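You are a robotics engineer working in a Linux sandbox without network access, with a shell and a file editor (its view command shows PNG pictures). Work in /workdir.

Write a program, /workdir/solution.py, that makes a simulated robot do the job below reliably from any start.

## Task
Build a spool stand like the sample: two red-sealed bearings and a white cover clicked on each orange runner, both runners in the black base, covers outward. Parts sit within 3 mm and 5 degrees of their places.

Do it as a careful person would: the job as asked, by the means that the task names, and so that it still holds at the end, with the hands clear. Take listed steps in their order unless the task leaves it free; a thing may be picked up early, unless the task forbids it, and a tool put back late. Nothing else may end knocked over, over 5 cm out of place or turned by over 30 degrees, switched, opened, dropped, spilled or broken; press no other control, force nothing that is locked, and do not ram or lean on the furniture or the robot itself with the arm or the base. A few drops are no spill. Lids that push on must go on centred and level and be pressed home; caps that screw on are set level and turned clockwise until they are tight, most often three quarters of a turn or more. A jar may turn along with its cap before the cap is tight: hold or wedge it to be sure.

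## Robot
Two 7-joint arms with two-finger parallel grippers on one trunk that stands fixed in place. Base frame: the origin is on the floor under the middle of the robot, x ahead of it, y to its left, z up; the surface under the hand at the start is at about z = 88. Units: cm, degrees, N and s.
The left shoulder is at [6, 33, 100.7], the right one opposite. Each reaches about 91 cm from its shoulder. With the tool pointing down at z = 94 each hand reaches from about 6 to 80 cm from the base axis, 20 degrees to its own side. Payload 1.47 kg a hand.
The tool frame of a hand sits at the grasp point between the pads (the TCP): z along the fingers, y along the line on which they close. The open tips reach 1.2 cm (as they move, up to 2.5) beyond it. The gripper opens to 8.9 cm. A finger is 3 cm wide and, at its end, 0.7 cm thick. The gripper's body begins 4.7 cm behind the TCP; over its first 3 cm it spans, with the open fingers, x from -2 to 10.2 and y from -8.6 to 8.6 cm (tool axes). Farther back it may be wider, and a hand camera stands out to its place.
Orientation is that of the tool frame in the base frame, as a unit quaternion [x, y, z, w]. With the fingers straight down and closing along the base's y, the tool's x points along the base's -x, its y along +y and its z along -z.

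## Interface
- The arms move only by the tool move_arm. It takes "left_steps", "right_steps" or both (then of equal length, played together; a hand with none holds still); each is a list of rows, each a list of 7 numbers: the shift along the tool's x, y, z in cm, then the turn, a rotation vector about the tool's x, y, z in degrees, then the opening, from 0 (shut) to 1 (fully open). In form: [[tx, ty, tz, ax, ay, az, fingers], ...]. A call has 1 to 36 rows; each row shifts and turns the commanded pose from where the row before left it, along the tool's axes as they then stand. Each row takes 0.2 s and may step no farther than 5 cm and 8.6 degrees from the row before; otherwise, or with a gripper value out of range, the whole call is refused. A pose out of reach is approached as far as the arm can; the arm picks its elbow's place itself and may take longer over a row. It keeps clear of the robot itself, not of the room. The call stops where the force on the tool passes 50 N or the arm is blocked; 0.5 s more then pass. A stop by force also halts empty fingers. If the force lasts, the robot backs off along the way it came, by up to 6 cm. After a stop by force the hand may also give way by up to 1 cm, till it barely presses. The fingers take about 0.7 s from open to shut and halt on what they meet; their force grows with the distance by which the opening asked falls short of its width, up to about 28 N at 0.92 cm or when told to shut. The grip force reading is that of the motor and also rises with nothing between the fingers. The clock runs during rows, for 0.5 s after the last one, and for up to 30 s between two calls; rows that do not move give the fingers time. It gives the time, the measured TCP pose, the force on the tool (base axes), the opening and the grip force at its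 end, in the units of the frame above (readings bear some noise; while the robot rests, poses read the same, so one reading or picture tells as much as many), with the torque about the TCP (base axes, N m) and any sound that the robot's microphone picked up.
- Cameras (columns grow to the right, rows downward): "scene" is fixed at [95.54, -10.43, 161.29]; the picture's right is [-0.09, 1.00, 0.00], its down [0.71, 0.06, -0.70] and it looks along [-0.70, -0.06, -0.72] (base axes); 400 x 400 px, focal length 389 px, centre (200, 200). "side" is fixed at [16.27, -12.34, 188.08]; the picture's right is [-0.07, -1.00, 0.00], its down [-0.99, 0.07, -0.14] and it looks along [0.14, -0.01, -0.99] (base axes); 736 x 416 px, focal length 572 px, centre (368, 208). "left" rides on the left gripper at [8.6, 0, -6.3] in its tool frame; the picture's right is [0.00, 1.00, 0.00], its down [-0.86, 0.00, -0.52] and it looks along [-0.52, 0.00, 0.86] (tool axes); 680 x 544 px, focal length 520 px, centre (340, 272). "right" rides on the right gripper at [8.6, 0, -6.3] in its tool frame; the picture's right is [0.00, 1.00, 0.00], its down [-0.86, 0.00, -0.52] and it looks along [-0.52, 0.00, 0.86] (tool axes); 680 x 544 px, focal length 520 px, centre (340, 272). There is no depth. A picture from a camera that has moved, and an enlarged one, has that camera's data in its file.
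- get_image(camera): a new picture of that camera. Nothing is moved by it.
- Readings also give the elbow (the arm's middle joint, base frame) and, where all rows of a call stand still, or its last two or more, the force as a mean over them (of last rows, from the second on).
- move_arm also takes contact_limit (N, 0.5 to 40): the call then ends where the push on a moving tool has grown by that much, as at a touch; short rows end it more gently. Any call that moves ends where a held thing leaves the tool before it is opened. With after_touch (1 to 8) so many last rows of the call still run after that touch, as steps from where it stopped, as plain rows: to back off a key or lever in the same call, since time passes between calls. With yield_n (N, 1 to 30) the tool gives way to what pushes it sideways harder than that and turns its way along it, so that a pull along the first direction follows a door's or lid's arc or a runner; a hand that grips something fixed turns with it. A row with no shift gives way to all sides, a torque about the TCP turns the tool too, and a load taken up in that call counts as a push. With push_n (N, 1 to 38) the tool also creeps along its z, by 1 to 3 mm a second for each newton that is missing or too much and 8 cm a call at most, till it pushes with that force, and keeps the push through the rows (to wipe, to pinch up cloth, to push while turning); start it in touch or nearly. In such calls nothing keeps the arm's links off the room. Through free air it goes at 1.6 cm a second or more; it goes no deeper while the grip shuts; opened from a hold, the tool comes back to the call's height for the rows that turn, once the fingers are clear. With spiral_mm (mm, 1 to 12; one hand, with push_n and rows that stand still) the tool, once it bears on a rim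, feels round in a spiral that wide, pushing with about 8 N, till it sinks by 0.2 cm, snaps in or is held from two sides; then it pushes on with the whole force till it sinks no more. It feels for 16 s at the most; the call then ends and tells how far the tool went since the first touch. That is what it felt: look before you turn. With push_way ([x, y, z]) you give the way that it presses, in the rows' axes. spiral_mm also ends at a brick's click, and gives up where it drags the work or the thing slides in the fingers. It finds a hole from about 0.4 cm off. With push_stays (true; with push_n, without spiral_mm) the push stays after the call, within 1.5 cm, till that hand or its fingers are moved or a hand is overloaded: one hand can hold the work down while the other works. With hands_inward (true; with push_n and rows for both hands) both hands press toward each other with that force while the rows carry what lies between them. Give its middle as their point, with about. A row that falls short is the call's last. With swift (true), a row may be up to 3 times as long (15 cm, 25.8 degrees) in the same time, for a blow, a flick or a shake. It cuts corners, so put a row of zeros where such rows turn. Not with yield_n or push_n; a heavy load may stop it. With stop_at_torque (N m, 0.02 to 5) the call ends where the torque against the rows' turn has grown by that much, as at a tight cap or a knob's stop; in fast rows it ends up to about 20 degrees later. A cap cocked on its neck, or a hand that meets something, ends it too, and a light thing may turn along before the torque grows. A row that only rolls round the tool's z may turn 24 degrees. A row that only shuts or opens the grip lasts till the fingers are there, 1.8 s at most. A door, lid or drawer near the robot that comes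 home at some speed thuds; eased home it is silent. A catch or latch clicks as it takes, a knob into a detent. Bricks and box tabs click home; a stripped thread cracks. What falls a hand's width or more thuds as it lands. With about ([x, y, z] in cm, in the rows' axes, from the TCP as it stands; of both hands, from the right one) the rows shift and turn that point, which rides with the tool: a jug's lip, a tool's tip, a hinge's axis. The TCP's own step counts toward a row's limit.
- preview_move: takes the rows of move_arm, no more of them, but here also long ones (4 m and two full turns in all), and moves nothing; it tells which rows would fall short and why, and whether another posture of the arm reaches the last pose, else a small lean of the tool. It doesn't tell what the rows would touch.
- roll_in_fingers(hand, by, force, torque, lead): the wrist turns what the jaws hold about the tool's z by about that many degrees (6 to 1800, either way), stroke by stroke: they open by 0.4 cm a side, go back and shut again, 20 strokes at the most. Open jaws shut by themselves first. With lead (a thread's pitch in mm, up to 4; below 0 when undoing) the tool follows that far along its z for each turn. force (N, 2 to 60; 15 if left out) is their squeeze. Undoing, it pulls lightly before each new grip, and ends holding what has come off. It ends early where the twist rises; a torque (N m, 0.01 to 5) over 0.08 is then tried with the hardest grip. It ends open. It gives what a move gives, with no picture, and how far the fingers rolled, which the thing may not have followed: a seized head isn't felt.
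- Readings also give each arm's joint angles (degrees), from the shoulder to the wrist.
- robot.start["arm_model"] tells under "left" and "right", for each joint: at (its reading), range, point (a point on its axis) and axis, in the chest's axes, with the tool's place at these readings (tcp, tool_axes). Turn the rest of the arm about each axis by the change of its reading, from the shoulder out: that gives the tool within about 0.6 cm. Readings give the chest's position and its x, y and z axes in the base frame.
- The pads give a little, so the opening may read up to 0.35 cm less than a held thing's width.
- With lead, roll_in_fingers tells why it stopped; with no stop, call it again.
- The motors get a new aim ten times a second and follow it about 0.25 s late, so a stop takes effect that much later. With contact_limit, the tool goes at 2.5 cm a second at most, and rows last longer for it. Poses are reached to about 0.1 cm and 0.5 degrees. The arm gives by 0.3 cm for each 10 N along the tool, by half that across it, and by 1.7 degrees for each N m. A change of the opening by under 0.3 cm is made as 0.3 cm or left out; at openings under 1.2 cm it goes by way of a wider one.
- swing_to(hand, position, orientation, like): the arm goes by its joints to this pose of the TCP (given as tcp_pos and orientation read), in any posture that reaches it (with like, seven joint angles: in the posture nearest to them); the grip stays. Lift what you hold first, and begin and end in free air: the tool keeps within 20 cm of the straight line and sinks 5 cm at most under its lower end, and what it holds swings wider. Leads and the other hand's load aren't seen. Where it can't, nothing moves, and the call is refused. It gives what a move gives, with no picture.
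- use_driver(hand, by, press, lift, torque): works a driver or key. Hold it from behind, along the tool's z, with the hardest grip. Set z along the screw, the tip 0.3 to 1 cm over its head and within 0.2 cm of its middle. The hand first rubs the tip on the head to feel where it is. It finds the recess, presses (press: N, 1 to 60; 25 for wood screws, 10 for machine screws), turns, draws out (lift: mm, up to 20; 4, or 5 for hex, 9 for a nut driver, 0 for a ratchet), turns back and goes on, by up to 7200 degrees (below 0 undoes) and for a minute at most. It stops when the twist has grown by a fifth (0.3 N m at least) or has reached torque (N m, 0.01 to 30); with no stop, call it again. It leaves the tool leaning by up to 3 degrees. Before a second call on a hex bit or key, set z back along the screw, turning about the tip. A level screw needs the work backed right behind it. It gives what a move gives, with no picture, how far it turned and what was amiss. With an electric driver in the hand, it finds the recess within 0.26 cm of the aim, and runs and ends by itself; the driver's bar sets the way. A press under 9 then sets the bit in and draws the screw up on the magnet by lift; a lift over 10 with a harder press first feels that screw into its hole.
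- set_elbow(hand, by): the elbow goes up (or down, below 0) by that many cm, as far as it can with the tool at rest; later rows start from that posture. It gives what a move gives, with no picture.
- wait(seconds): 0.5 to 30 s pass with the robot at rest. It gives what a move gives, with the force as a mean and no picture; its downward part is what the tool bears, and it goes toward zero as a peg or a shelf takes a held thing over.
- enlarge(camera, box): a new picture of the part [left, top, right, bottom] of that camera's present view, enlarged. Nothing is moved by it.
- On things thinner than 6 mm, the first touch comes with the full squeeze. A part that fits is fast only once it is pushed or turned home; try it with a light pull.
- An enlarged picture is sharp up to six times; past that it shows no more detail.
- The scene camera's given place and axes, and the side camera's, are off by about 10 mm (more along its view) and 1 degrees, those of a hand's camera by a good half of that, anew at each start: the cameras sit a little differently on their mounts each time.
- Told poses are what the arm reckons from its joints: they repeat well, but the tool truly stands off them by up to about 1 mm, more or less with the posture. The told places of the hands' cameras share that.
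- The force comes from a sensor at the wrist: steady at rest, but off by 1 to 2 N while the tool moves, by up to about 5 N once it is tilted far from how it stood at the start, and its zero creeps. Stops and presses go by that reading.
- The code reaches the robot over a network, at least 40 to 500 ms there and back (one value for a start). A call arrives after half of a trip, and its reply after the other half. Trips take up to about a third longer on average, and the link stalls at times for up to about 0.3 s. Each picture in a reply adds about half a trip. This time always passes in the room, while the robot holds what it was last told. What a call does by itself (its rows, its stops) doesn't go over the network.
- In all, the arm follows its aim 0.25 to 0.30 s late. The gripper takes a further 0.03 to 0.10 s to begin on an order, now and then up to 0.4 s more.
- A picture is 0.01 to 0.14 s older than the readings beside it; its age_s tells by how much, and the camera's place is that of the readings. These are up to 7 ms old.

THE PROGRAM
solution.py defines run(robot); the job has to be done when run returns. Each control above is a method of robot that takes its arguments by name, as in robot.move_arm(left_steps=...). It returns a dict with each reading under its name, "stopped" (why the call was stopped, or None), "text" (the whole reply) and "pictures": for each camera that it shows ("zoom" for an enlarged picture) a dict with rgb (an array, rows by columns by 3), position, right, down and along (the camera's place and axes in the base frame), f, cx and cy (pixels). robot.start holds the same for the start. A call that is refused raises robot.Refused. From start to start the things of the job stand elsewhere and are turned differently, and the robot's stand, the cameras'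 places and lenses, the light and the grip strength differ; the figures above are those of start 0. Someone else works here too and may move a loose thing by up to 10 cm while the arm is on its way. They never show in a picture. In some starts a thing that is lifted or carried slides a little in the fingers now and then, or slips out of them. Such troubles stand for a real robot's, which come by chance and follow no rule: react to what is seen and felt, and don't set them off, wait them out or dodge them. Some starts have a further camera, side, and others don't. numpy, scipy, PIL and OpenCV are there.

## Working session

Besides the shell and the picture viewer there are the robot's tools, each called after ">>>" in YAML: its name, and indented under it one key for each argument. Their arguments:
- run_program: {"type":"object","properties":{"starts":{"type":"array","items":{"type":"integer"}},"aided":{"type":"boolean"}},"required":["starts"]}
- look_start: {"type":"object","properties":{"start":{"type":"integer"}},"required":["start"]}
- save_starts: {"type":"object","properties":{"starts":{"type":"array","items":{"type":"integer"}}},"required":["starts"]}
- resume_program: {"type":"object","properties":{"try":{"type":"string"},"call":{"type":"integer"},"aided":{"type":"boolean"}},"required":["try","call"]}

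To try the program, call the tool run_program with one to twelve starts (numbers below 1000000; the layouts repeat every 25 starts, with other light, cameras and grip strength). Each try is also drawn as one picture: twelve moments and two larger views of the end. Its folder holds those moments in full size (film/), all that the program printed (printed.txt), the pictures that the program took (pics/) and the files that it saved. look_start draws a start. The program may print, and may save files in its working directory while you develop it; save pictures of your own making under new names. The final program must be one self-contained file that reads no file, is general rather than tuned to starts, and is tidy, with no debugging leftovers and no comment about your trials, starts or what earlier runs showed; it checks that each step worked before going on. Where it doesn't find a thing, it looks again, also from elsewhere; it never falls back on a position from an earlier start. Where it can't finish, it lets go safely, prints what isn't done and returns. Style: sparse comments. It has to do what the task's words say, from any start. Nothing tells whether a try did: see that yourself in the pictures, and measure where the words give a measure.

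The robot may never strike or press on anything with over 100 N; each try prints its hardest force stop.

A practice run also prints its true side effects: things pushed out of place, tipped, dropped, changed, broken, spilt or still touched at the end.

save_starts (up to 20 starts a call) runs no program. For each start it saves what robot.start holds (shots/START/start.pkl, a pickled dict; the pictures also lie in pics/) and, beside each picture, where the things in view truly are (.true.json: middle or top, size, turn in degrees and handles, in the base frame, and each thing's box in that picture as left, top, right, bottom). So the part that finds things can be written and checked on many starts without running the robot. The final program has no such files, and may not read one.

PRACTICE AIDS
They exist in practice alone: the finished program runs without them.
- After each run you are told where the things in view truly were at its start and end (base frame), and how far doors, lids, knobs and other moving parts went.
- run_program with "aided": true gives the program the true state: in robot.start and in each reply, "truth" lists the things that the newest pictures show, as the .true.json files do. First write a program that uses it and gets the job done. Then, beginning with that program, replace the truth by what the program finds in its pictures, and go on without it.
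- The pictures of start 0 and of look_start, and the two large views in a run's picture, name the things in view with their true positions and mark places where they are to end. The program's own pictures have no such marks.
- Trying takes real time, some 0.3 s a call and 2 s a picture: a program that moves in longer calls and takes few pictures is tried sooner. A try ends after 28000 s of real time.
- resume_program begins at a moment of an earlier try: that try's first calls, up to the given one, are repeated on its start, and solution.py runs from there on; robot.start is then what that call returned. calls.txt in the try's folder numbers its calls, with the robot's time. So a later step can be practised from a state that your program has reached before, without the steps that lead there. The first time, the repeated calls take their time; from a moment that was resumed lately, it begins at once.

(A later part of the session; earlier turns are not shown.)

```bash
cd /workdir && awk '/calibrate R/{f=1} f' runs/009_start2/log.txt | tail -n +14 | sed 's/move_ //; s/  */ /g' | cut -c1-170 | head -150
```

```text
 cam [-0.18 0.52 -0.28] [0.19 0.25 0.33] table 88.038
> take_stock 
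 edge 27.0 base(53.23,-18.99,88.00 y178.7 t0.0) runner(32.67,20.42,88.00 y-126.8 t0.0) runner(44.19,13.80,88.00 y-108.0 t0.0) cover(42.29,-5.56,88.00 y-6.9 t0.0) cover(57
> pick R bearing(39.22,2.99,88.00 y0.0 t0.0) grip(w2.20 lean0 x0.0)
 #44 108.7 r (45.04,-2.41,104.03 y164.4 t179.9) F[-0.1, -0.5, -0.3] w3.27 j3=56 j7=-123 ez130 
 #45 114.6 r (38.07,1.87,95.85 y45.2 t180.0) F[0.3, -0.5, -0.3] w3.27 j3=52 j7=4 ez130 7 
 fit#46 sight (39.16,2.93,88.04 y0.0 t0.0) d[-0.06 -0.06 0.04][0. 0. 0.] s1.00 n109
 #47 115.9 r (39.17,2.95,95.64 y45.2 t180.0) F[0.1, -0.6, -0.1] w3.27 j3=57 j7=8 ez129 
 #48 118.8 r (39.18,2.93,90.68 y45.2 t180.0) F[0.1, -0.5, -0.3] w3.27 j3=55 j7=11 ez129 7 
 #49 120.2 r (39.18,2.91,90.67 y44.7 t180.0) F[0.2, -0.1, -0.4] w2.2 j3=55 j7=12 ez129 
 #50 121.5 r (39.18,2.91,93.24 y44.7 t180.0) F[0.0, -0.4, -0.5] w2.2 j3=56 j7=10 ez129 
> mount R runner(32.67,20.42,88.00 y-126.8 t0.0) axle 1 
 #51 122.5 r (39.19,2.93,93.95 y44.7 t180.0) F[0.1, -0.4, -0.5] w2.2 j3=56 j7=9 ez129 
 #52 124.7 r (32.31,18.83,100.10 y31.3 t179.9) F[0.3, -0.2, -0.3] w2.2 j3=50 j7=45 ez125 
 fit#53 sight (32.71,20.43,88.04 y-127.3 t0.0) d[-0.03 0.03 0.04][ 0. 0. -0.49] s1.00 n212
 fit#54 measure_hold (32.36,18.92,97.53 y-13.7 t0.1) d[0.03 0.09 0.05][-0.04 0.05 -0. ] s1.00 n178
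 #55 126.9 r (37.59,21.94,93.92 y30.9 t179.9) F[0.1, -0.6, -0.2] w2.2 j3=44 j7=44 ez120 
 #56 128.2 r (37.56,21.91,93.75 y30.9 t179.9) F[0.1, -0.6, -0.3] w2.2 j3=44 j7=44 ez120 
 fit#57 measure_hold (37.59,21.99,91.19 y-14.1 t0.1) d[-0.01 -0. 0.01][ 0.04 -0.05 -0. ] s1.00 n178
 #58 129.8 r (37.56,21.97,93.02 y30.9 t179.9) F[0.0, -0.3, 0.0] w2.2 j3=46 j7=45 ez120 
 #59 131.1 r (37.55,21.87,93.05 y30.6 t179.9) F[0.2, -0.5, -0.5] w2.2 j3=45 j7=45 ez120 
 #60 132.5 r (37.56,21.87,93.06 y30.6 t179.9) F[0.2, -0.5, -0.5] w2.2 j3=45 j7=45 ez120 
 #61 133.8 r (37.63,21.93,92.95 y30.6 t179.9) F[0.2, -0.4, -0.3] w2.2 j3=45 j7=45 ez120 
 #62 136.8 r (37.64,21.97,91.50 y30.6 t179.7) F[-0.4, -1.4, 4.7] w2.2 j3=45 j7=46 ez119 8 
 gap 0.056
 #63 138.3 r (37.63,21.95,91.48 y30.6 t179.6) F[0.0, 0.0, 0.2] w3.05 j3=45 j7=45 ez119 
 #64 139.2 r (37.64,21.86,94.09 y30.6 t179.6) F[0.4, -0.2, -0.2] w3.05 j3=45 j7=44 ez120 
 #65 140.9 r (32.42,18.98,100.18 y30.6 t179.6) F[0.2, -0.5, -0.2] w3.05 j3=50 j7=46 ez125 
 fit#66 sight (32.72,20.41,88.02 y-127.4 t0.0) d[ 0. 0.01 -0.02][ 0. 0. -0.13] s0.98 n337
> pick R bearing(49.36,3.03,88.00 y0.0 t0.0) grip(w2.20 lean0 x0.0)
 #67 143.0 r (32.43,18.99,100.17 y30.6 t179.6) F[-0.1, -0.3, -0.1] w3.35 j3=50 j7=46 ez125 
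 #68 150.9 r (44.79,6.53,96.61 y-5.8 t179.9) F[-0.1, 0.1, -0.2] w3.35 j3=43 j7=62 ez127 7 
 #69 153.8 r (47.96,3.43,95.72 y-14.9 t179.6) F[0.0, -0.1, -0.2] w3.35 j3=40 j7=65 ez127 7 
 fit#70 sight (49.35,2.94,87.99 y0.0 t0.0) d[-0.01 -0.08 -0.01][0. 0. 0.] s1.00 n109
 #71 155.1 r (49.37,2.99,95.56 y-14.8 t179.8) F[0.1, -0.5, -0.4] w3.35 j3=39 j7=65 ez126 
 #72 158.0 r (49.37,2.97,90.61 y-14.9 t179.8) F[0.5, -0.1, 0.2] w3.35 j3=37 j7=66 ez125 7 
 #73 159.0 r (49.37,2.97,90.60 y-14.9 t179.8) F[0.3, -0.2, 0.1] w2.15 j3=37 j7=66 ez125 
 #74 160.3 r (49.36,2.96,93.08 y-14.9 t180.0) F[0.2, -0.4, -0.8] w2.15 j3=38 j7=65 ez126 
> mount R runner(32.72,20.41,88.02 y-127.4 t0.0) axle 2 
 #75 161.2 r (49.30,2.96,93.92 y-14.9 t179.8) F[0.1, -0.4, -0.5] w2.15 j3=38 j7=65 ez126 
 #76 164.7 r (33.27,18.20,100.03 y74.5 t179.7) F[0.4, -0.7, -0.2] w2.15 j3=56 j7=4 ez124 
 fit#77 sight (32.70,20.41,88.01 y-127.5 t0.0) d[ 0.02 -0.01 -0.01][ 0. 0. -0.11] s0.92 n297
 fit#78 measure_hold (33.32,18.29,97.20 y89.5 t0.6) d[ 0.08 -0.04 -0.22][-0.16 -0.24 -0. ] s1.00 n176
 #79 169.4 r (32.52,15.24,93.93 y74.5 t179.8) F[0.0, 0.0, -0.3] w2.15 j3=59 j7=4 ez125 7 
 fit#80 measure_hold (32.54,15.33,91.08 y89.5 t0.2) d[ 0.02 0.02 -0.01][-0.01 0. 0. ] s1.00 n176
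 #81 170.9 r (32.47,15.17,93.21 y74.5 t179.8) F[0.2, -0.3, -0.1] w2.15 j3=58 j7=4 ez125 
 #82 174.1 r (32.53,15.27,91.77 y74.5 t179.6) F[0.6, -1.4, 6.8] w2.15 j3=57 j7=5 ez125 8 
 gap 0.063
 #83 175.6 r (32.52,15.26,91.77 y74.5 t179.6) F[0.5, -0.4, -0.1] w2.95 j3=57 j7=5 ez125 
 #84 176.4 r (32.45,15.14,94.41 y74.5 t179.7) F[0.6, -0.1, 0.2] w2.95 j3=58 j7=4 ez125 
 #85 178.0 r (33.39,18.25,100.06 y74.5 t179.5) F[0.3, 0.0, 0.0] w2.95 j3=56 j7=3 ez124 
 fit#86 sight (32.71,20.41,87.99 y-127.2 t0.0) d[-0. 0. -0.02][0. 0. 0.32] s0.91 n338
> pick L cover(42.29,-5.56,88.00 y-6.9 t0.0) grip(w3.68 lean0 x0.0)
 #87 179.6 l (29.99,34.98,113.99 y0.1 t179.8) F[0.0, 0.1, 0.3] w6.0 j3=-4 j7=-0 ez126 
 #88 183.6 r (30.05,-34.96,113.99 y0.0 t179.5) F[0.2, -0.1, -0.2] w2.95 j3=9 j7=-14 ez126 
 #89 187.3 l (41.08,-3.49,99.48 y-6.5 t179.8) F[-0.2, 0.0, 0.1] w6.0 j3=33 j7=43 ez129 
 fit#90 sight (42.16,-5.60,87.99 y-6.9 t0.0) d[-0.13 -0.05 -0.01][0. 0. 0.01] s0.93 n272
 #91 188.6 l (41.07,-3.51,99.50 y-6.5 t179.9) F[-0.1, -0.1, 0.1] w4.8 j3=33 j7=43 ez129 
 #92 189.9 l (42.43,-3.72,95.41 y-7.2 t179.9) F[-0.1, 0.0, 0.1] w4.8 j3=32 j7=43 ez129 
 #93 192.8 l (42.41,-3.77,90.59 y-6.7 t179.9) F[-0.2, -0.1, 0.3] w4.8 j3=31 j7=45 ez128 7 
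 #94 193.9 l (42.42,-3.76,90.61 y-6.7 t180.0) F[-0.1, 0.2, 0.6] w3.67 j3=31 j7=45 ez128 
 #95 195.2 l (42.41,-3.74,93.18 y-6.7 t179.8) F[-0.1, 0.0, -0.2] w3.67 j3=31 j7=44 ez128 
> mount L runner(32.71,20.41,87.99 y-127.2 t0.0) cover 
 #96 196.1 l (42.42,-3.75,93.97 y-6.7 t179.9) F[-0.1, 0.0, -0.3] w3.67 j3=31 j7=44 ez128 
 #97 197.8 l (41.85,1.72,95.57 y-39.2 t180.0) F[-0.4, -0.1, 0.3] w2.48 j3=32 j7=3 ez130 stopped in row 5 (left hand): the held thing left the tool; the commanded pose is 
Trouble: a cover slipped out of the left hand
 #98 198.7 l (41.81,1.74,98.04 y-39.2 t179.9) F[-0.3, 0.1, 0.3] w2.48 j3=32 j7=2 ez130 
 #99 201.9 l (30.03,34.98,114.00 y-0.2 t179.8) F[0.1, -0.2, 0.0] w2.48 j3=0 j7=-5 ez126 
> pick L cover(40.69,0.29,93.00 y-39.2 t0.0) grip(w3.68 lean0 x0.0)
 #100 203.3 l (30.05,34.95,114.00 y-0.2 t179.9) F[-0.1, -0.2, 0.2] w6.0 j3=0 j7=-5 ez126 
 #101 206.6 l (40.77,2.67,104.49 y-38.9 t179.9) F[-0.3, 0.1, 0.3] w6.0 j3=29 j7=0 ez130 
 fit#102 sight (39.15,-0.90,93.03 y-21.6 t0.0) d[-0.44 -1.9 0.03][ 0. 0. 17.59] s0.18 n50
Trouble: a cover has moved
 #103 210.0 l (30.06,35.02,114.01 y0.1 t179.7) F[-0.2, -0.3, 0.3] w6.0 j3=1 j7=-6 ez126 
> pick L cover(41.50,-2.45,87.99 y-21.5 t0.0) grip(w3.68 lean0 x0.0)
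 #104 213.6 l (40.74,-0.19,99.40 y-21.4 t179.7) F[-0.3, 0.0, 0.4] w6.0 j3=38 j7=23 ez130 
 fit#105 sight (41.48,-2.43,87.98 y-21.5 t0.0) d[-0.03 0.01 -0.01][ 0. -0. 0.03] s0.93 n268
 #106 215.0 l (40.74,-0.16,99.40 y-21.8 t179.7) F[-0.3, 0.0, 0.3] w4.8 j3=38 j7=23 ez130 
 #107 216.1 l (42.14,-0.71,95.50 y-21.8 t180.0) F[-0.1, -0.2, 0.5] w4.8 j3=37 j7=24 ez129 
 #108 219.0 l (42.13,-0.68,90.49 y-21.4 t179.9) F[-0.2, -0.1, 0.4] w4.8 j3=36 j7=27 ez129 7 
 #109 220.0 l (42.13,-0.66,90.50 y-21.4 t179.9) F[-0.3, 0.0, 0.5] w3.67 j3=36 j7=27 ez129 
 #110 221.3 l (42.09,-0.64,93.01 y-21.4 t179.9) F[-0.2, -0.1, -0.2] w3.67 j3=37 j7=26 ez129 
> mount L runner(32.71,20.41,87.99 y-127.2 t0.0) cover 
 #111 222.2 l (42.12,-0.66,93.98 y-21.4 t179.9) F[-0.4, -0.1, -0.1] w3.67 j3=37 j7=25 ez129 
 #112 226.1 l (40.25,16.62,100.16 y-127.2 t179.8) F[-0.3, -0.3, 0.1] w3.67 j3=19 j7=-107 ez130 
 fit#113 sight (32.70,20.46,87.97 y-126.7 t0.0) d[-0.04 -0.04 -0.02][0. 0. 0.47] s0.89 n300
 fit#114 measure_hold (38.84,17.76,97.68 y-126.5 t0.8) d[-0.05 0.04 0.09][-0.52 0.23 0.65] s0.86 n204
 #115 228.2 l (34.09,19.34,94.06 y-127.7 t179.5) F[-0.2, -0.1, 0.1] w3.67 j3=17 j7=-111 ez128 
 #116 229.4 l (34.11,19.36,93.58 y-127.2 t179.4) F[-0.1, -0.1, 0.1] w3.67 j3=17 j7=-110 ez128 
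 fit#117 measure_hold (32.70,20.50,91.07 y-126.4 t0.3) d[-0.03 -0.03 -0.01][ 0.26 -0.04 0.1 ] s0.91 n220
 #118 231.0 l (34.08,19.27,92.86 y-127.7 t179.4) F[-0.1, 0.0, 0.1] w3.67 j3=17 j7=-111 ez128 
 #119 232.2 l (34.12,19.35,92.83 y-127.7 t179.6) F[-0.3, -0.1, 0.0] w3.67 j3=17 j7=-110 ez128 
 #120 233.5 l (34.05,19.28,92.85 y-127.2 t179.4) F[-0.3, 0.0, 0.1] w3.67 j3=17 j7=-110 ez128 
 #121 234.8 l (34.10,19.32,92.82 y-127.7 t179.6) F[-0.2, -0.1, -0.1] w3.67 j3=17 j7=-110 ez128 
 #122 237.1 l (34.23,19.28,92.25 y-127.7 t179.6) F[-0.5, 0.0, 1.1] w3.67 j3=17 j7=-110 ez129 8 TOUCH 
 gap 0.182
 #123 239.6 l (34.22,19.32,92.22 y-127.3 t180.0) F[-0.1, -0.2, 1.0] w3.67 j3=17 j7=-110 ez129 20 TOUCH 
 #124 240.7 l (34.15,19.23,92.23 y-127.4 t180.0) F[-0.2, -0.2, 0.3] w4.47 j3=17 j7=-110 ez129 
 #125 241.6 l (34.09,19.31,95.18 y-127.4 t179.9) F[0.0, -0.1, 0.0] w4.47 j3=16 j7=-110 ez128 
> press L runner(32.70,20.46,87.97 y-126.7 t0.0) 
 #126 242.8 l (34.12,19.32,95.18 y-127.4 t180.0) F[-0.2, -0.1, 0.2] w0.0 j3=16 j7=-110 ez128 
 #127 243.7 l (34.38,19.13,94.30 y-127.4 t180.0) F[-0.2, -0.4, 0.7] w0.0 j3=17 j7=-110 ez128 
 #128 246.8 l (34.51,19.16,93.23 y-127.4 t180.0) F[-0.3, -0.3, 0.9] w0.0 j3=17 j7=-110 ez129 4 TOUCH 
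 pressed 4 0.137
 #129 247.7 l (34.47,19.17,93.54 y-127.4 t180.0) F[-0.2, -0.1, 0.2] w0.0 j3=17 j7=-110 ez129 
 #130 250.2 l (34.53,19.10,93.22 y-127.4 t180.0) F[-0.4, 0.3, 1.5] w0.0 j3=17 j7=-109 ez129 10 TOUCH 
 pressed 10 0.127
 #131 251.1 l (34.44,19.19,93.43 y-127.4 t180.0) F[0.0, -0.1, 0.2] w0.0 j3=16 j7=-110 ez129 
 #132 254.4 l (34.58,19.08,93.21 y-127.4 t179.4) F[0.4, -0.6, 3.2] w0.0 j3=16 j7=-110 ez129 20 TOUCH 
 pressed 20 0.117
 #133 255.3 l (34.43,19.18,93.42 y-127.4 t179.6) F[-0.4, 0.1, 0.4] w0.0 j3=16 j7=-110 ez129 
 #134 259.6 l (34.74,18.97,93.10 y-127.4 t179.4) F[-0.5, 0.6, 2.4] w0.0 j3=16 j7=-109 ez129 30 TOUCH {'heard': 'snap'}
 pressed 30 0.007
 #135 260.4 l (34.73,18.99,93.29 y-127.4 t179.4) F[-0.4, -0.2, 0.3] w0.0 j3=16 j7=-109 ez129 
 #136 264.3 l (34.86,18.95,93.03 y-127.5 t179.1) F[-5.6, 1.7, 28.2] w0.0 j3=16 j7=-109 ez129 40 
 pressed 40 -0.063
 #137 265.2 l (34.87,18.95,93.04 y-127.5 t179.1) F[-2.8, 1.1, 22.7] w0.0 j3=16 j7=-109 ez129 
 #138 266.1 l (34.02,19.42,94.80 y-127.3 t179.2) F[0.0, 0.0, 0.1] w0.0 j3=15 j7=-109 ez128 
 #139 267.6 l (34.80,20.83,100.12 y-127.3 t179.2) F[-0.1, -0.3, 0.3] w0.0 j3=12 j7=-111 ez128 
 fit#140 sight (32.47,20.61,88.01 y-125.4 t0.0) d[ 0.01 -0.27 0.04][0. 0. 1.36] s0.77 n133
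> pick L bearing(39.63,-18.26,88.00 y0.0 t0.0) grip(w2.20 lean0 x0.0)
 #141 270.0 l (34.80,20.82,100.11 y-127.3 t179.2) F[-0.1, -0.3, 0.1] w3.27 j3=12 j7=-111 ez128 
 #142 278.0 l (36.72,3.15,98.22 y-95.8 t179.3) F[-0.2, 0.1, 0.4] w3.27 j3=36 j7=-57 ez130 7 
 #143 285.8 l (38.66,-14.46,96.31 y-64.6 t179.8) F[-0.1, 0.0, 0.1] w3.27 j3=38 j7=1 ez126 7 
 #144 287.9 l (38.92,-16.98,96.06 y-60.3 t179.6) F[-0.2, -0.1, 0.2] w3.27 j3=36 j7=7 ez124 7 
 fit#145 sight (39.62,-18.23,88.02 y0.0 t0.0) d[-0.01 0.03 0.02][0. 0. 0.] s1.00 n109
 #146 289.0 l (39.65,-18.19,95.71 y-60.3 t179.6) F[-0.4, -0.6, 0.3] w3.27 j3=35 j7=7 ez123 
 #147 292.1 l (39.63,-18.19,90.64 y-59.7 t179.6) F[-0.1, -0.2, 0.4] w3.27 j3=36 j7=9 ez122 7 
 #148 293.2 l (39.64,-18.19,90.67 y-59.7 t179.6) F[-0.1, -0.2, 0.7] w2.2 j3=36 j7=9 ez122 
 #149 294.5 l (39.60,-18.21,93.15 y-59.7 t179.6) F[-0.2, -0.1, 0.1] w2.2 j3=36 j7=9 ez122 
> mount L runner(44.19,13.80,88.00 y-108.0 t0.0) axle 1 
 #150 295.4 l (39.62,-18.18,93.98 y-59.7 t179.6) F[-0.1, 0.1, 0.1] w2.2 j3=36 j7=8 ez123 
 #151 298.9 l (46.69,14.13,100.17 y-148.0 t179.7) F[-0.2, -0.2, 0.0] w2.2 j3=35 j7=-126 ez130 
 fit#152 sight (44.23,13.79,88.01 y-108.1 t0.0) d[-0. 0.04 0.01][ 0. 0. -0.02] s0.88 n186
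 fit#153 measure_hold (46.67,14.12,97.60 y-88.0 t0.5) d[ 0. -0.04 0.04][-0.22 -0.41 -0. ] s1.00 n198
 #154 300.6 l (48.47,16.87,94.01 y-148.6 t179.4) F[-0.2, -0.3, 0.4] w2.2 j3=33 j7=-128 ez130 
 #155 301.9 l (48.38,16.81,93.68 y-148.1 t179.4) F[-0.1, -0.1, 0.3] w2.2 j3=33 j7=-127 ez130 
 fit#156 measure_hold (48.37,16.79,91.13 y-88.1 t0.2) d[0.03 0.01 0.02][ 0.03 -0.07 -0. ] s1.00 n198
 #157 303.4 l (48.34,16.95,92.95 y-148.1 t179.4) F[-0.3, -0.2, 0.3] w2.2 j3=33 j7=-127 ez130 
 #158 304.7 l (48.34,16.95,92.96 y-148.1 t179.4) F[-0.2, -0.2, 0.4] w2.2 j3=33 j7=-127 ez130 
 #159 306.0 l (48.42,16.89,92.95 y-148.1 t179.4) F[-0.2, -0.1, 0.2] w2.2 j3=33 j7=-127 ez130 
 #160 307.3 l (48.31,16.87,92.94 y-148.1 t179.2) F[-0.1, -0.3, 0.3] w2.2 j3=33 j7=-127 ez130 
 #161 310.4 l (48.43,16.88,91.49 y-148.1 t179.4) F[-2.1, 0.2, 6.4] w2.2 j3=33 j7=-126 ez130 8 
 gap 0.082
 #162 311.8 l (48.41,16.89,91.48 y-148.1 t179.6) F[-0.1, -0.1, 0.4] w2.95 j3=33 j7=-126 ez130 
 #163 312.7 l (48.29,16.93,94.19 y-148.0 t179.5) F[-0.2, 0.1, 0.3] w2.95 j3=33 j7=-128 ez130 
 #164 314.2 l (46.73,14.09,100.13 y-148.1 t179.6) F[-0.2, 0.0, 0.4] w2.95 j3=34 j7=-126 ez130 
 fit#165 sight (44.33,13.83,88.04 y-108.0 t0.0) d[-0.07 0.08 0.03][0. 0. 0.08] s0.89 n255
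> pick L bearing(33.73,-18.45,88.00 y0.0 t0.0) grip(w2.20 lean0 x0.0)
 #166 316.1 l (46.74,14.10,100.11 y-148.1 t179.6) F[-0.1, 0.0, 0.4] w3.27 j3=34 j7=-126 ez130 
```

```bash
cd /workdir && awk '/#166 /{f=1} f' runs/009_start2/log.txt | sed 's/move_ //; s/  */ /g' | cut -c1-150 | awk '/pick L cover/{f=1} f'
```

```text
> pick L cover(57.70,-8.26,88.00 y-2.9 t0.0) grip(w3.68 lean0 x-0.0)
 #187 356.1 l (44.91,14.82,100.19 y-67.6 t179.7) F[0.0, -0.1, 0.1] w5.95 j3=27 j7=-47 ez130 
 #188 359.1 l (56.27,-6.38,99.54 y-3.0 t179.7) F[-0.2, -0.1, 0.2] w5.95 j3=26 j7=43 ez121 
 fit#189 sight (57.71,-8.28,88.00 y-2.4 t0.0) d[ 0.01 -0.02 -0. ][0. 0. 0.45] s0.92 n264
 #190 360.4 l (56.25,-6.41,99.52 y-3.1 t179.7) F[0.0, 0.0, 0.1] w4.8 j3=26 j7=43 ez121 
 #191 361.5 l (57.81,-6.46,95.54 y-2.6 t179.6) F[0.1, -0.5, 0.2] w4.75 j3=25 j7=43 ez120 
 #192 364.4 l (57.80,-6.40,90.50 y-2.5 t179.5) F[0.1, -0.1, 0.4] w4.75 j3=24 j7=44 ez119 7 
 #193 365.6 l (57.79,-6.40,90.53 y-2.5 t179.4) F[-0.1, 0.0, 1.1] w3.67 j3=24 j7=44 ez119 
 #194 366.9 l (57.78,-6.43,93.02 y-2.6 t179.5) F[-0.1, -0.2, 0.0] w3.67 j3=24 j7=43 ez120 
> mount L runner(44.41,13.79,88.01 y-107.1 t0.0) cover 
 #195 367.8 l (57.79,-6.41,93.97 y-2.6 t179.5) F[-0.1, -0.2, 0.1] w3.67 j3=24 j7=43 ez120 
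 #196 371.7 l (39.26,16.83,100.16 y-106.7 t179.8) F[-0.2, -0.2, 0.2] w3.67 j3=25 j7=-90 ez130 
 fit#197 sight (44.41,13.87,88.02 y-107.1 t0.0) d[-0.07 -0.02 0. ][ 0. 0. -0.01] s0.92 n413
 fit#198 measure_hold (37.55,17.50,97.68 y-106.2 t1.0) d[-0.15 0.02 0.08][-0.5 0.71 0.48] s0.72 n175
 #199 374.0 l (46.07,13.19,94.04 y-107.6 t179.0) F[-0.2, -0.1, -0.1] w3.67 j3=30 j7=-84 ez130 
 #200 375.3 l (46.07,13.15,93.70 y-107.5 t179.1) F[-0.3, -0.2, 0.2] w3.67 j3=30 j7=-84 ez130 
 fit#201 measure_hold (44.38,13.79,91.17 y-107.0 t0.5) d[ 0.01 0. -0.03][ 0.4 -0.34 0.05] s0.75 n190
 #202 376.9 l (46.12,13.15,92.92 y-107.5 t179.8) F[-0.4, 0.0, 0.2] w3.67 j3=30 j7=-82 ez130 
 #203 378.2 l (46.12,13.15,92.93 y-107.5 t179.8) F[-0.4, 0.1, 0.2] w3.67 j3=30 j7=-82 ez130 
 #204 379.5 l (46.07,13.22,92.90 y-108.0 t179.3) F[-0.2, 0.1, 0.1] w3.67 j3=30 j7=-84 ez130 
 #205 380.7 l (46.17,13.20,93.01 y-107.5 t179.3) F[-0.2, 0.0, 0.0] w3.67 j3=30 j7=-83 ez130 
 #206 383.4 l (46.17,13.20,92.24 y-107.5 t179.6) F[-0.3, -0.1, 1.2] w3.67 j3=30 j7=-82 ez130 8 TOUCH 
 gap 0.1
 #207 386.1 l (46.21,13.21,92.23 y-107.5 t179.6) F[-0.4, -0.2, 1.6] w3.67 j3=30 j7=-82 ez130 20 TOUCH 
 #208 387.7 l (46.15,13.24,92.20 y-107.5 t179.6) F[-0.1, -0.1, 0.4] w4.47 j3=30 j7=-82 ez130 
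 #209 388.6 l (46.13,13.23,95.15 y-107.5 t179.6) F[-0.4, -0.2, 0.1] w4.47 j3=30 j7=-83 ez130 
> press L runner(44.41,13.87,88.02 y-107.1 t0.0) 
 #210 389.9 l (46.13,13.20,95.20 y-107.5 t179.6) F[-0.4, -0.1, 0.2] w0.0 j3=30 j7=-83 ez130 
 #211 390.7 l (46.42,13.29,94.32 y-107.5 t179.6) F[0.0, 0.0, 0.5] w0.0 j3=30 j7=-83 ez130 
 #212 394.1 l (46.49,13.23,93.24 y-107.5 t179.6) F[-0.2, -0.1, 1.2] w0.0 j3=30 j7=-83 ez130 4 TOUCH 
 pressed 4 0.096
 #213 395.0 l (46.43,13.27,93.57 y-107.5 t179.6) F[-0.4, 0.0, 0.5] w0.0 j3=30 j7=-83 ez130 
 #214 397.5 l (46.51,13.21,93.23 y-107.5 t179.4) F[-0.6, 0.1, 2.1] w0.0 j3=29 j7=-82 ez130 10 TOUCH 
 pressed 10 0.086
 #215 398.4 l (46.41,13.27,93.45 y-107.5 t179.4) F[-0.1, -0.1, 0.2] w0.0 j3=29 j7=-83 ez130 
 #216 402.2 l (46.68,13.12,93.09 y-107.5 t179.2) F[-0.8, 0.2, 2.1] w0.0 j3=29 j7=-82 ez130 20 TOUCH {'heard': 'snap'}
 pressed 20 -0.054
 #217 403.1 l (46.66,13.12,93.31 y-107.5 t179.2) F[-0.2, 0.0, 0.5] w0.0 j3=29 j7=-82 ez130 
 #218 407.0 l (46.76,13.09,93.06 y-107.6 t178.7) F[-3.4, 3.1, 25.3] w0.0 j3=29 j7=-82 ez130 30 
 pressed 30 -0.084
 #219 407.8 l (46.78,13.07,93.06 y-107.5 t178.8) F[-1.6, 2.3, 20.1] w0.0 j3=29 j7=-82 ez130 
 #220 411.1 l (46.82,13.06,93.03 y-107.5 t178.9) F[-5.2, 2.5, 43.7] w0.0 j3=29 j7=-82 ez130 40 
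 pressed 40 -0.114
 #221 412.0 l (46.84,13.05,93.03 y-107.5 t179.0) F[-3.1, 1.3, 39.5] w0.0 j3=29 j7=-82 ez130 
 #222 412.9 l (45.80,13.63,93.68 y-107.5 t178.5) F[-0.2, 0.3, -0.1] w0.0 j3=29 j7=-84 ez130 
Trouble: the left arm fell short: None
 #223 413.8 l (45.78,13.63,94.02 y-107.5 t178.5) F[-0.1, 0.1, 0.3] w0.0 j3=29 j7=-84 ez130 
 #224 417.2 l (30.07,34.95,114.10 y0.0 t179.7) F[0.0, -0.2, 0.3] w0.0 j3=13 j7=-18 ez125 
> stand_up runner(32.47,20.61,88.01 y-125.4 t0.0)
> pick L runner(32.47,20.61,88.01 y-125.4 t0.0) grip(w4.05 lean0 x4.2)
 #225 421.2 l (30.06,34.94,114.12 y0.0 t179.8) F[-0.1, 0.0, 0.4] w6.0 j3=13 j7=-18 ez125 
 #226 423.7 l (32.66,18.64,100.15 y54.6 t179.9) F[-0.3, 0.0, 0.5] w6.0 j3=46 j7=44 ez119 
 fit#227 sight (32.46,20.62,88.03 y-125.2 t0.0) d[-0. -0.02 0.02][0. 0. 0.18] s0.88 n218
 #228 425.3 l (32.67,18.65,100.17 y54.6 t179.9) F[-0.1, 0.1, 0.4] w5.12 j3=46 j7=44 ez119 
 #229 426.4 l (31.71,15.94,95.57 y54.6 t179.8) F[-0.1, 0.1, 0.6] w5.12 j3=53 j7=47 ez118 
 #230 429.5 l (31.71,15.93,90.66 y55.0 t179.7) F[-0.3, -0.2, 0.4] w5.12 j3=60 j7=46 ez117 7 
 #231 435.1 l (31.71,15.94,90.68 y55.0 t179.7) F[0.1, -0.1, 0.4] w4.0 j3=60 j7=46 ez117 
 #232 436.4 l (31.68,15.97,93.15 y55.0 t179.7) F[0.0, 0.0, -0.7] w4.0 j3=56 j7=47 ez118 
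> hand_over L R (54.00,-4.00,95.50 y180.0 t45.0) (-0.70,3.60,1.35 y180.0 t90.0) 
 fit#233 measure_hold (32.49,20.57,90.52 y-124.6 t0.6) d[-0.04 0.04 -0.07][-0.92 0.01 0.34] s0.91 n188
 #234 437.8 l (31.73,16.03,95.98 y55.0 t179.7) F[-0.1, 0.0, -0.5] w4.0 j3=52 j7=47 ez118 
 #235 440.7 l (49.76,-3.57,98.73 y-0.1 t134.4) F[-0.8, 0.3, -0.8] w4.0 j3=109 j7=-15 ez128 
 fit#236 measure_hold (54.01,-3.96,95.42 y-179.8 t44.9) d[ 0. -0.12 0. ][ 0.17 -0.03 0.1 ] s0.83 n183
 #237 442.3 r (30.14,-34.98,114.01 y0.1 t179.7) F[0.5, -0.5, 0.1] w4.67 j3=9 j7=-14 ez126 
 #238 445.6 r (54.79,-11.19,104.43 y0.2 t134.9) F[-0.4, -0.1, 0.4] w4.67 j3=19 j7=-12 ez129 
 fit#239 measure_hold (53.99,-3.94,95.41 y-179.7 t44.9) d[-0.01 0. 0.02][-0.04 -0.02 0.05] s0.83 n183
 fit#240 hand_over (54.01,-4.20,95.61 y180.0 t45.5) d[-0.02 0.33 -0.04][ 0.63 -0.05 -0.37] s0.73 n142
 #241 450.8 r (54.69,-5.70,99.05 y0.2 t135.7) F[-0.9, -0.3, 0.5] w4.67 j3=22 j7=-12 ez129 6 
 #242 456.5 r (54.69,-5.73,99.05 y0.2 t135.7) F[-0.7, -0.7, 0.8] w2.73 j3=22 j7=-12 ez129 
 #243 457.6 l (49.74,-3.56,98.70 y-0.1 t134.4) F[-0.8, 0.2, 0.1] w5.6 j3=109 j7=-15 ez128 
 #244 459.4 l (49.74,2.14,104.24 y-0.3 t134.4) F[-1.0, 0.0, -0.5] w5.6 j3=103 j7=-2 ez130 
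 #245 462.5 l (30.07,35.11,113.88 y-0.1 t179.6) F[-0.3, 0.2, 0.3] w5.6 j3=155 j7=26 ez122 
 #246 466.5 swing l (30.05,35.09,113.89 y-0.1 t179.6) F[-0.1, 0.1, 0.4] w5.6 j3=-0 j7=-5 ez126 
 fit#247 measure_hold (53.99,-4.07,95.53 y179.3 t45.3) d[-0.04 -0.04 0.08][-0.42 -0.5 -0.8 ] s0.64 n107
 fit#247 measure_hold (53.99,-4.06,95.53 y179.3 t45.3) d[-0.84 -0.04 0.08][-0.44 -0.51 -0.81] s0.62 n104
> mount R base(53.23,-18.99,88.00 y178.7 t0.0) slot 1
 #248 471.1 r (51.84,-27.42,99.81 y-0.8 t178.9) F[0.0, -0.3, -1.0] w2.73 j3=15 j7=8 ez130 
 fit#249 sight (52.99,-18.98,87.99 y178.8 t0.0) d[ 0.24 0. -0.01][0. 0. 0.07] s0.71 n333
 fit#250 measure_hold (51.05,-28.65,96.20 y178.8 t90.1) d[0.05 0.01 0.06][-0.03 0.12 0.35] s0.79 n131
 #251 478.2 r (53.84,-16.87,95.14 y-0.8 t179.3) F[0.4, -0.3, -0.6] w2.67 j3=20 j7=22 ez129 7 
 fit#252 measure_hold (53.12,-18.16,91.51 y178.9 t90.4) d[-0.03 -0.01 -0.06][0.23 0.07 0.01] s0.67 n112
 fit#252 measure_hold (53.12,-18.17,91.51 y178.9 t90.4) d[-0.83 -0.02 -0.06][0.26 0.1 0. ] s0.66 n111
 #253 481.5 r (53.75,-16.83,94.44 y-0.8 t179.3) F[0.0, -0.3, -0.5] w2.67 j3=20 j7=22 ez129 
 #254 482.8 r (53.75,-16.79,94.51 y-0.8 t179.6) F[0.2, -0.4, -1.1] w2.67 j3=20 j7=22 ez129 
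 #255 484.1 r (53.71,-16.71,94.46 y-0.8 t179.3) F[0.1, -0.3, -0.8] w2.67 j3=20 j7=22 ez129 
 #256 485.3 r (53.79,-16.80,94.44 y-0.8 t179.3) F[0.0, -0.2, -0.6] w2.67 j3=20 j7=22 ez129 
 #257 488.2 r (53.81,-16.77,93.14 y-1.3 t179.7) F[0.0, -0.2, 3.1] w2.67 j3=20 j7=23 ez129 8 
 gap 0.011
 #258 491.0 r (53.84,-16.77,93.12 y-1.3 t179.7) F[0.6, 0.2, 0.6] w2.73 j3=20 j7=23 ez129 20 TOUCH 
 #259 492.0 r (53.69,-16.78,93.15 y-1.3 t179.5) F[0.4, -0.2, 0.0] w3.4 j3=20 j7=23 ez129 
 #260 493.1 r (53.77,-16.82,98.05 y-1.3 t179.8) F[0.5, -0.3, -0.6] w3.4 j3=20 j7=22 ez129 
> press R base(52.99,-18.98,87.99 y178.8 t0.0) 
 #261 494.4 r (53.79,-16.81,98.10 y-1.3 t179.8) F[0.4, -0.3, 0.2] w0.8 j3=20 j7=22 ez129 
 #262 495.2 r (53.02,-16.80,96.90 y-1.3 t179.9) F[0.3, 0.0, 0.4] w0.8 j3=20 j7=22 ez129 
 #263 498.4 r (53.02,-16.80,95.67 y-1.3 t179.8) F[0.2, -0.3, 0.5] w0.8 j3=20 j7=22 ez129 4 TOUCH 
 pressed 4 0.017
 #264 499.3 r (53.02,-16.81,95.98 y-1.3 t179.8) F[0.8, -0.2, 0.2] w0.8 j3=20 j7=22 ez129 
 #265 501.9 r (53.04,-16.79,95.65 y-1.3 t179.8) F[-0.3, 0.0, 1.6] w0.8 j3=20 j7=22 ez129 10 TOUCH 
 pressed 10 -0.003
 #266 502.8 r (52.95,-16.87,95.98 y-1.3 t179.7) F[0.3, -0.1, 0.0] w0.8 j3=20 j7=22 ez129 
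 #267 506.2 r (53.10,-16.77,95.65 y-1.3 t179.8) F[0.3, -0.8, 0.8] w0.8 j3=20 j7=22 ez129 20 TOUCH 
 pressed 20 -0.003
 #268 507.1 r (53.01,-16.82,95.88 y-1.3 t179.7) F[0.2, -0.4, -0.1] w0.8 j3=20 j7=22 ez129 
 #269 511.0 r (53.15,-16.74,95.64 y-1.3 t179.7) F[-5.3, -2.9, 24.9] w0.8 j3=20 j7=22 ez129 30 
 pressed 30 -0.013
 #270 511.8 r (53.17,-16.74,95.64 y-1.3 t179.7) F[-4.1, -2.5, 21.7] w0.8 j3=20 j7=22 ez129 
 #271 515.3 r (53.30,-16.67,95.63 y-1.3 t179.4) F[-8.3, -2.5, 44.1] w0.88 j3=20 j7=22 ez129 40 
 pressed 40 -0.023
 #272 516.2 r (53.32,-16.69,95.64 y-1.3 t179.4) F[-4.8, -1.1, 38.6] w0.85 j3=20 j7=22 ez129 
 #273 517.1 r (52.57,-17.04,96.01 y-1.3 t178.9) F[0.0, -0.3, 0.0] w0.8 j3=20 j7=22 ez129 
Trouble: the right arm fell short: None
Not finished: the right arm fell short: None
```

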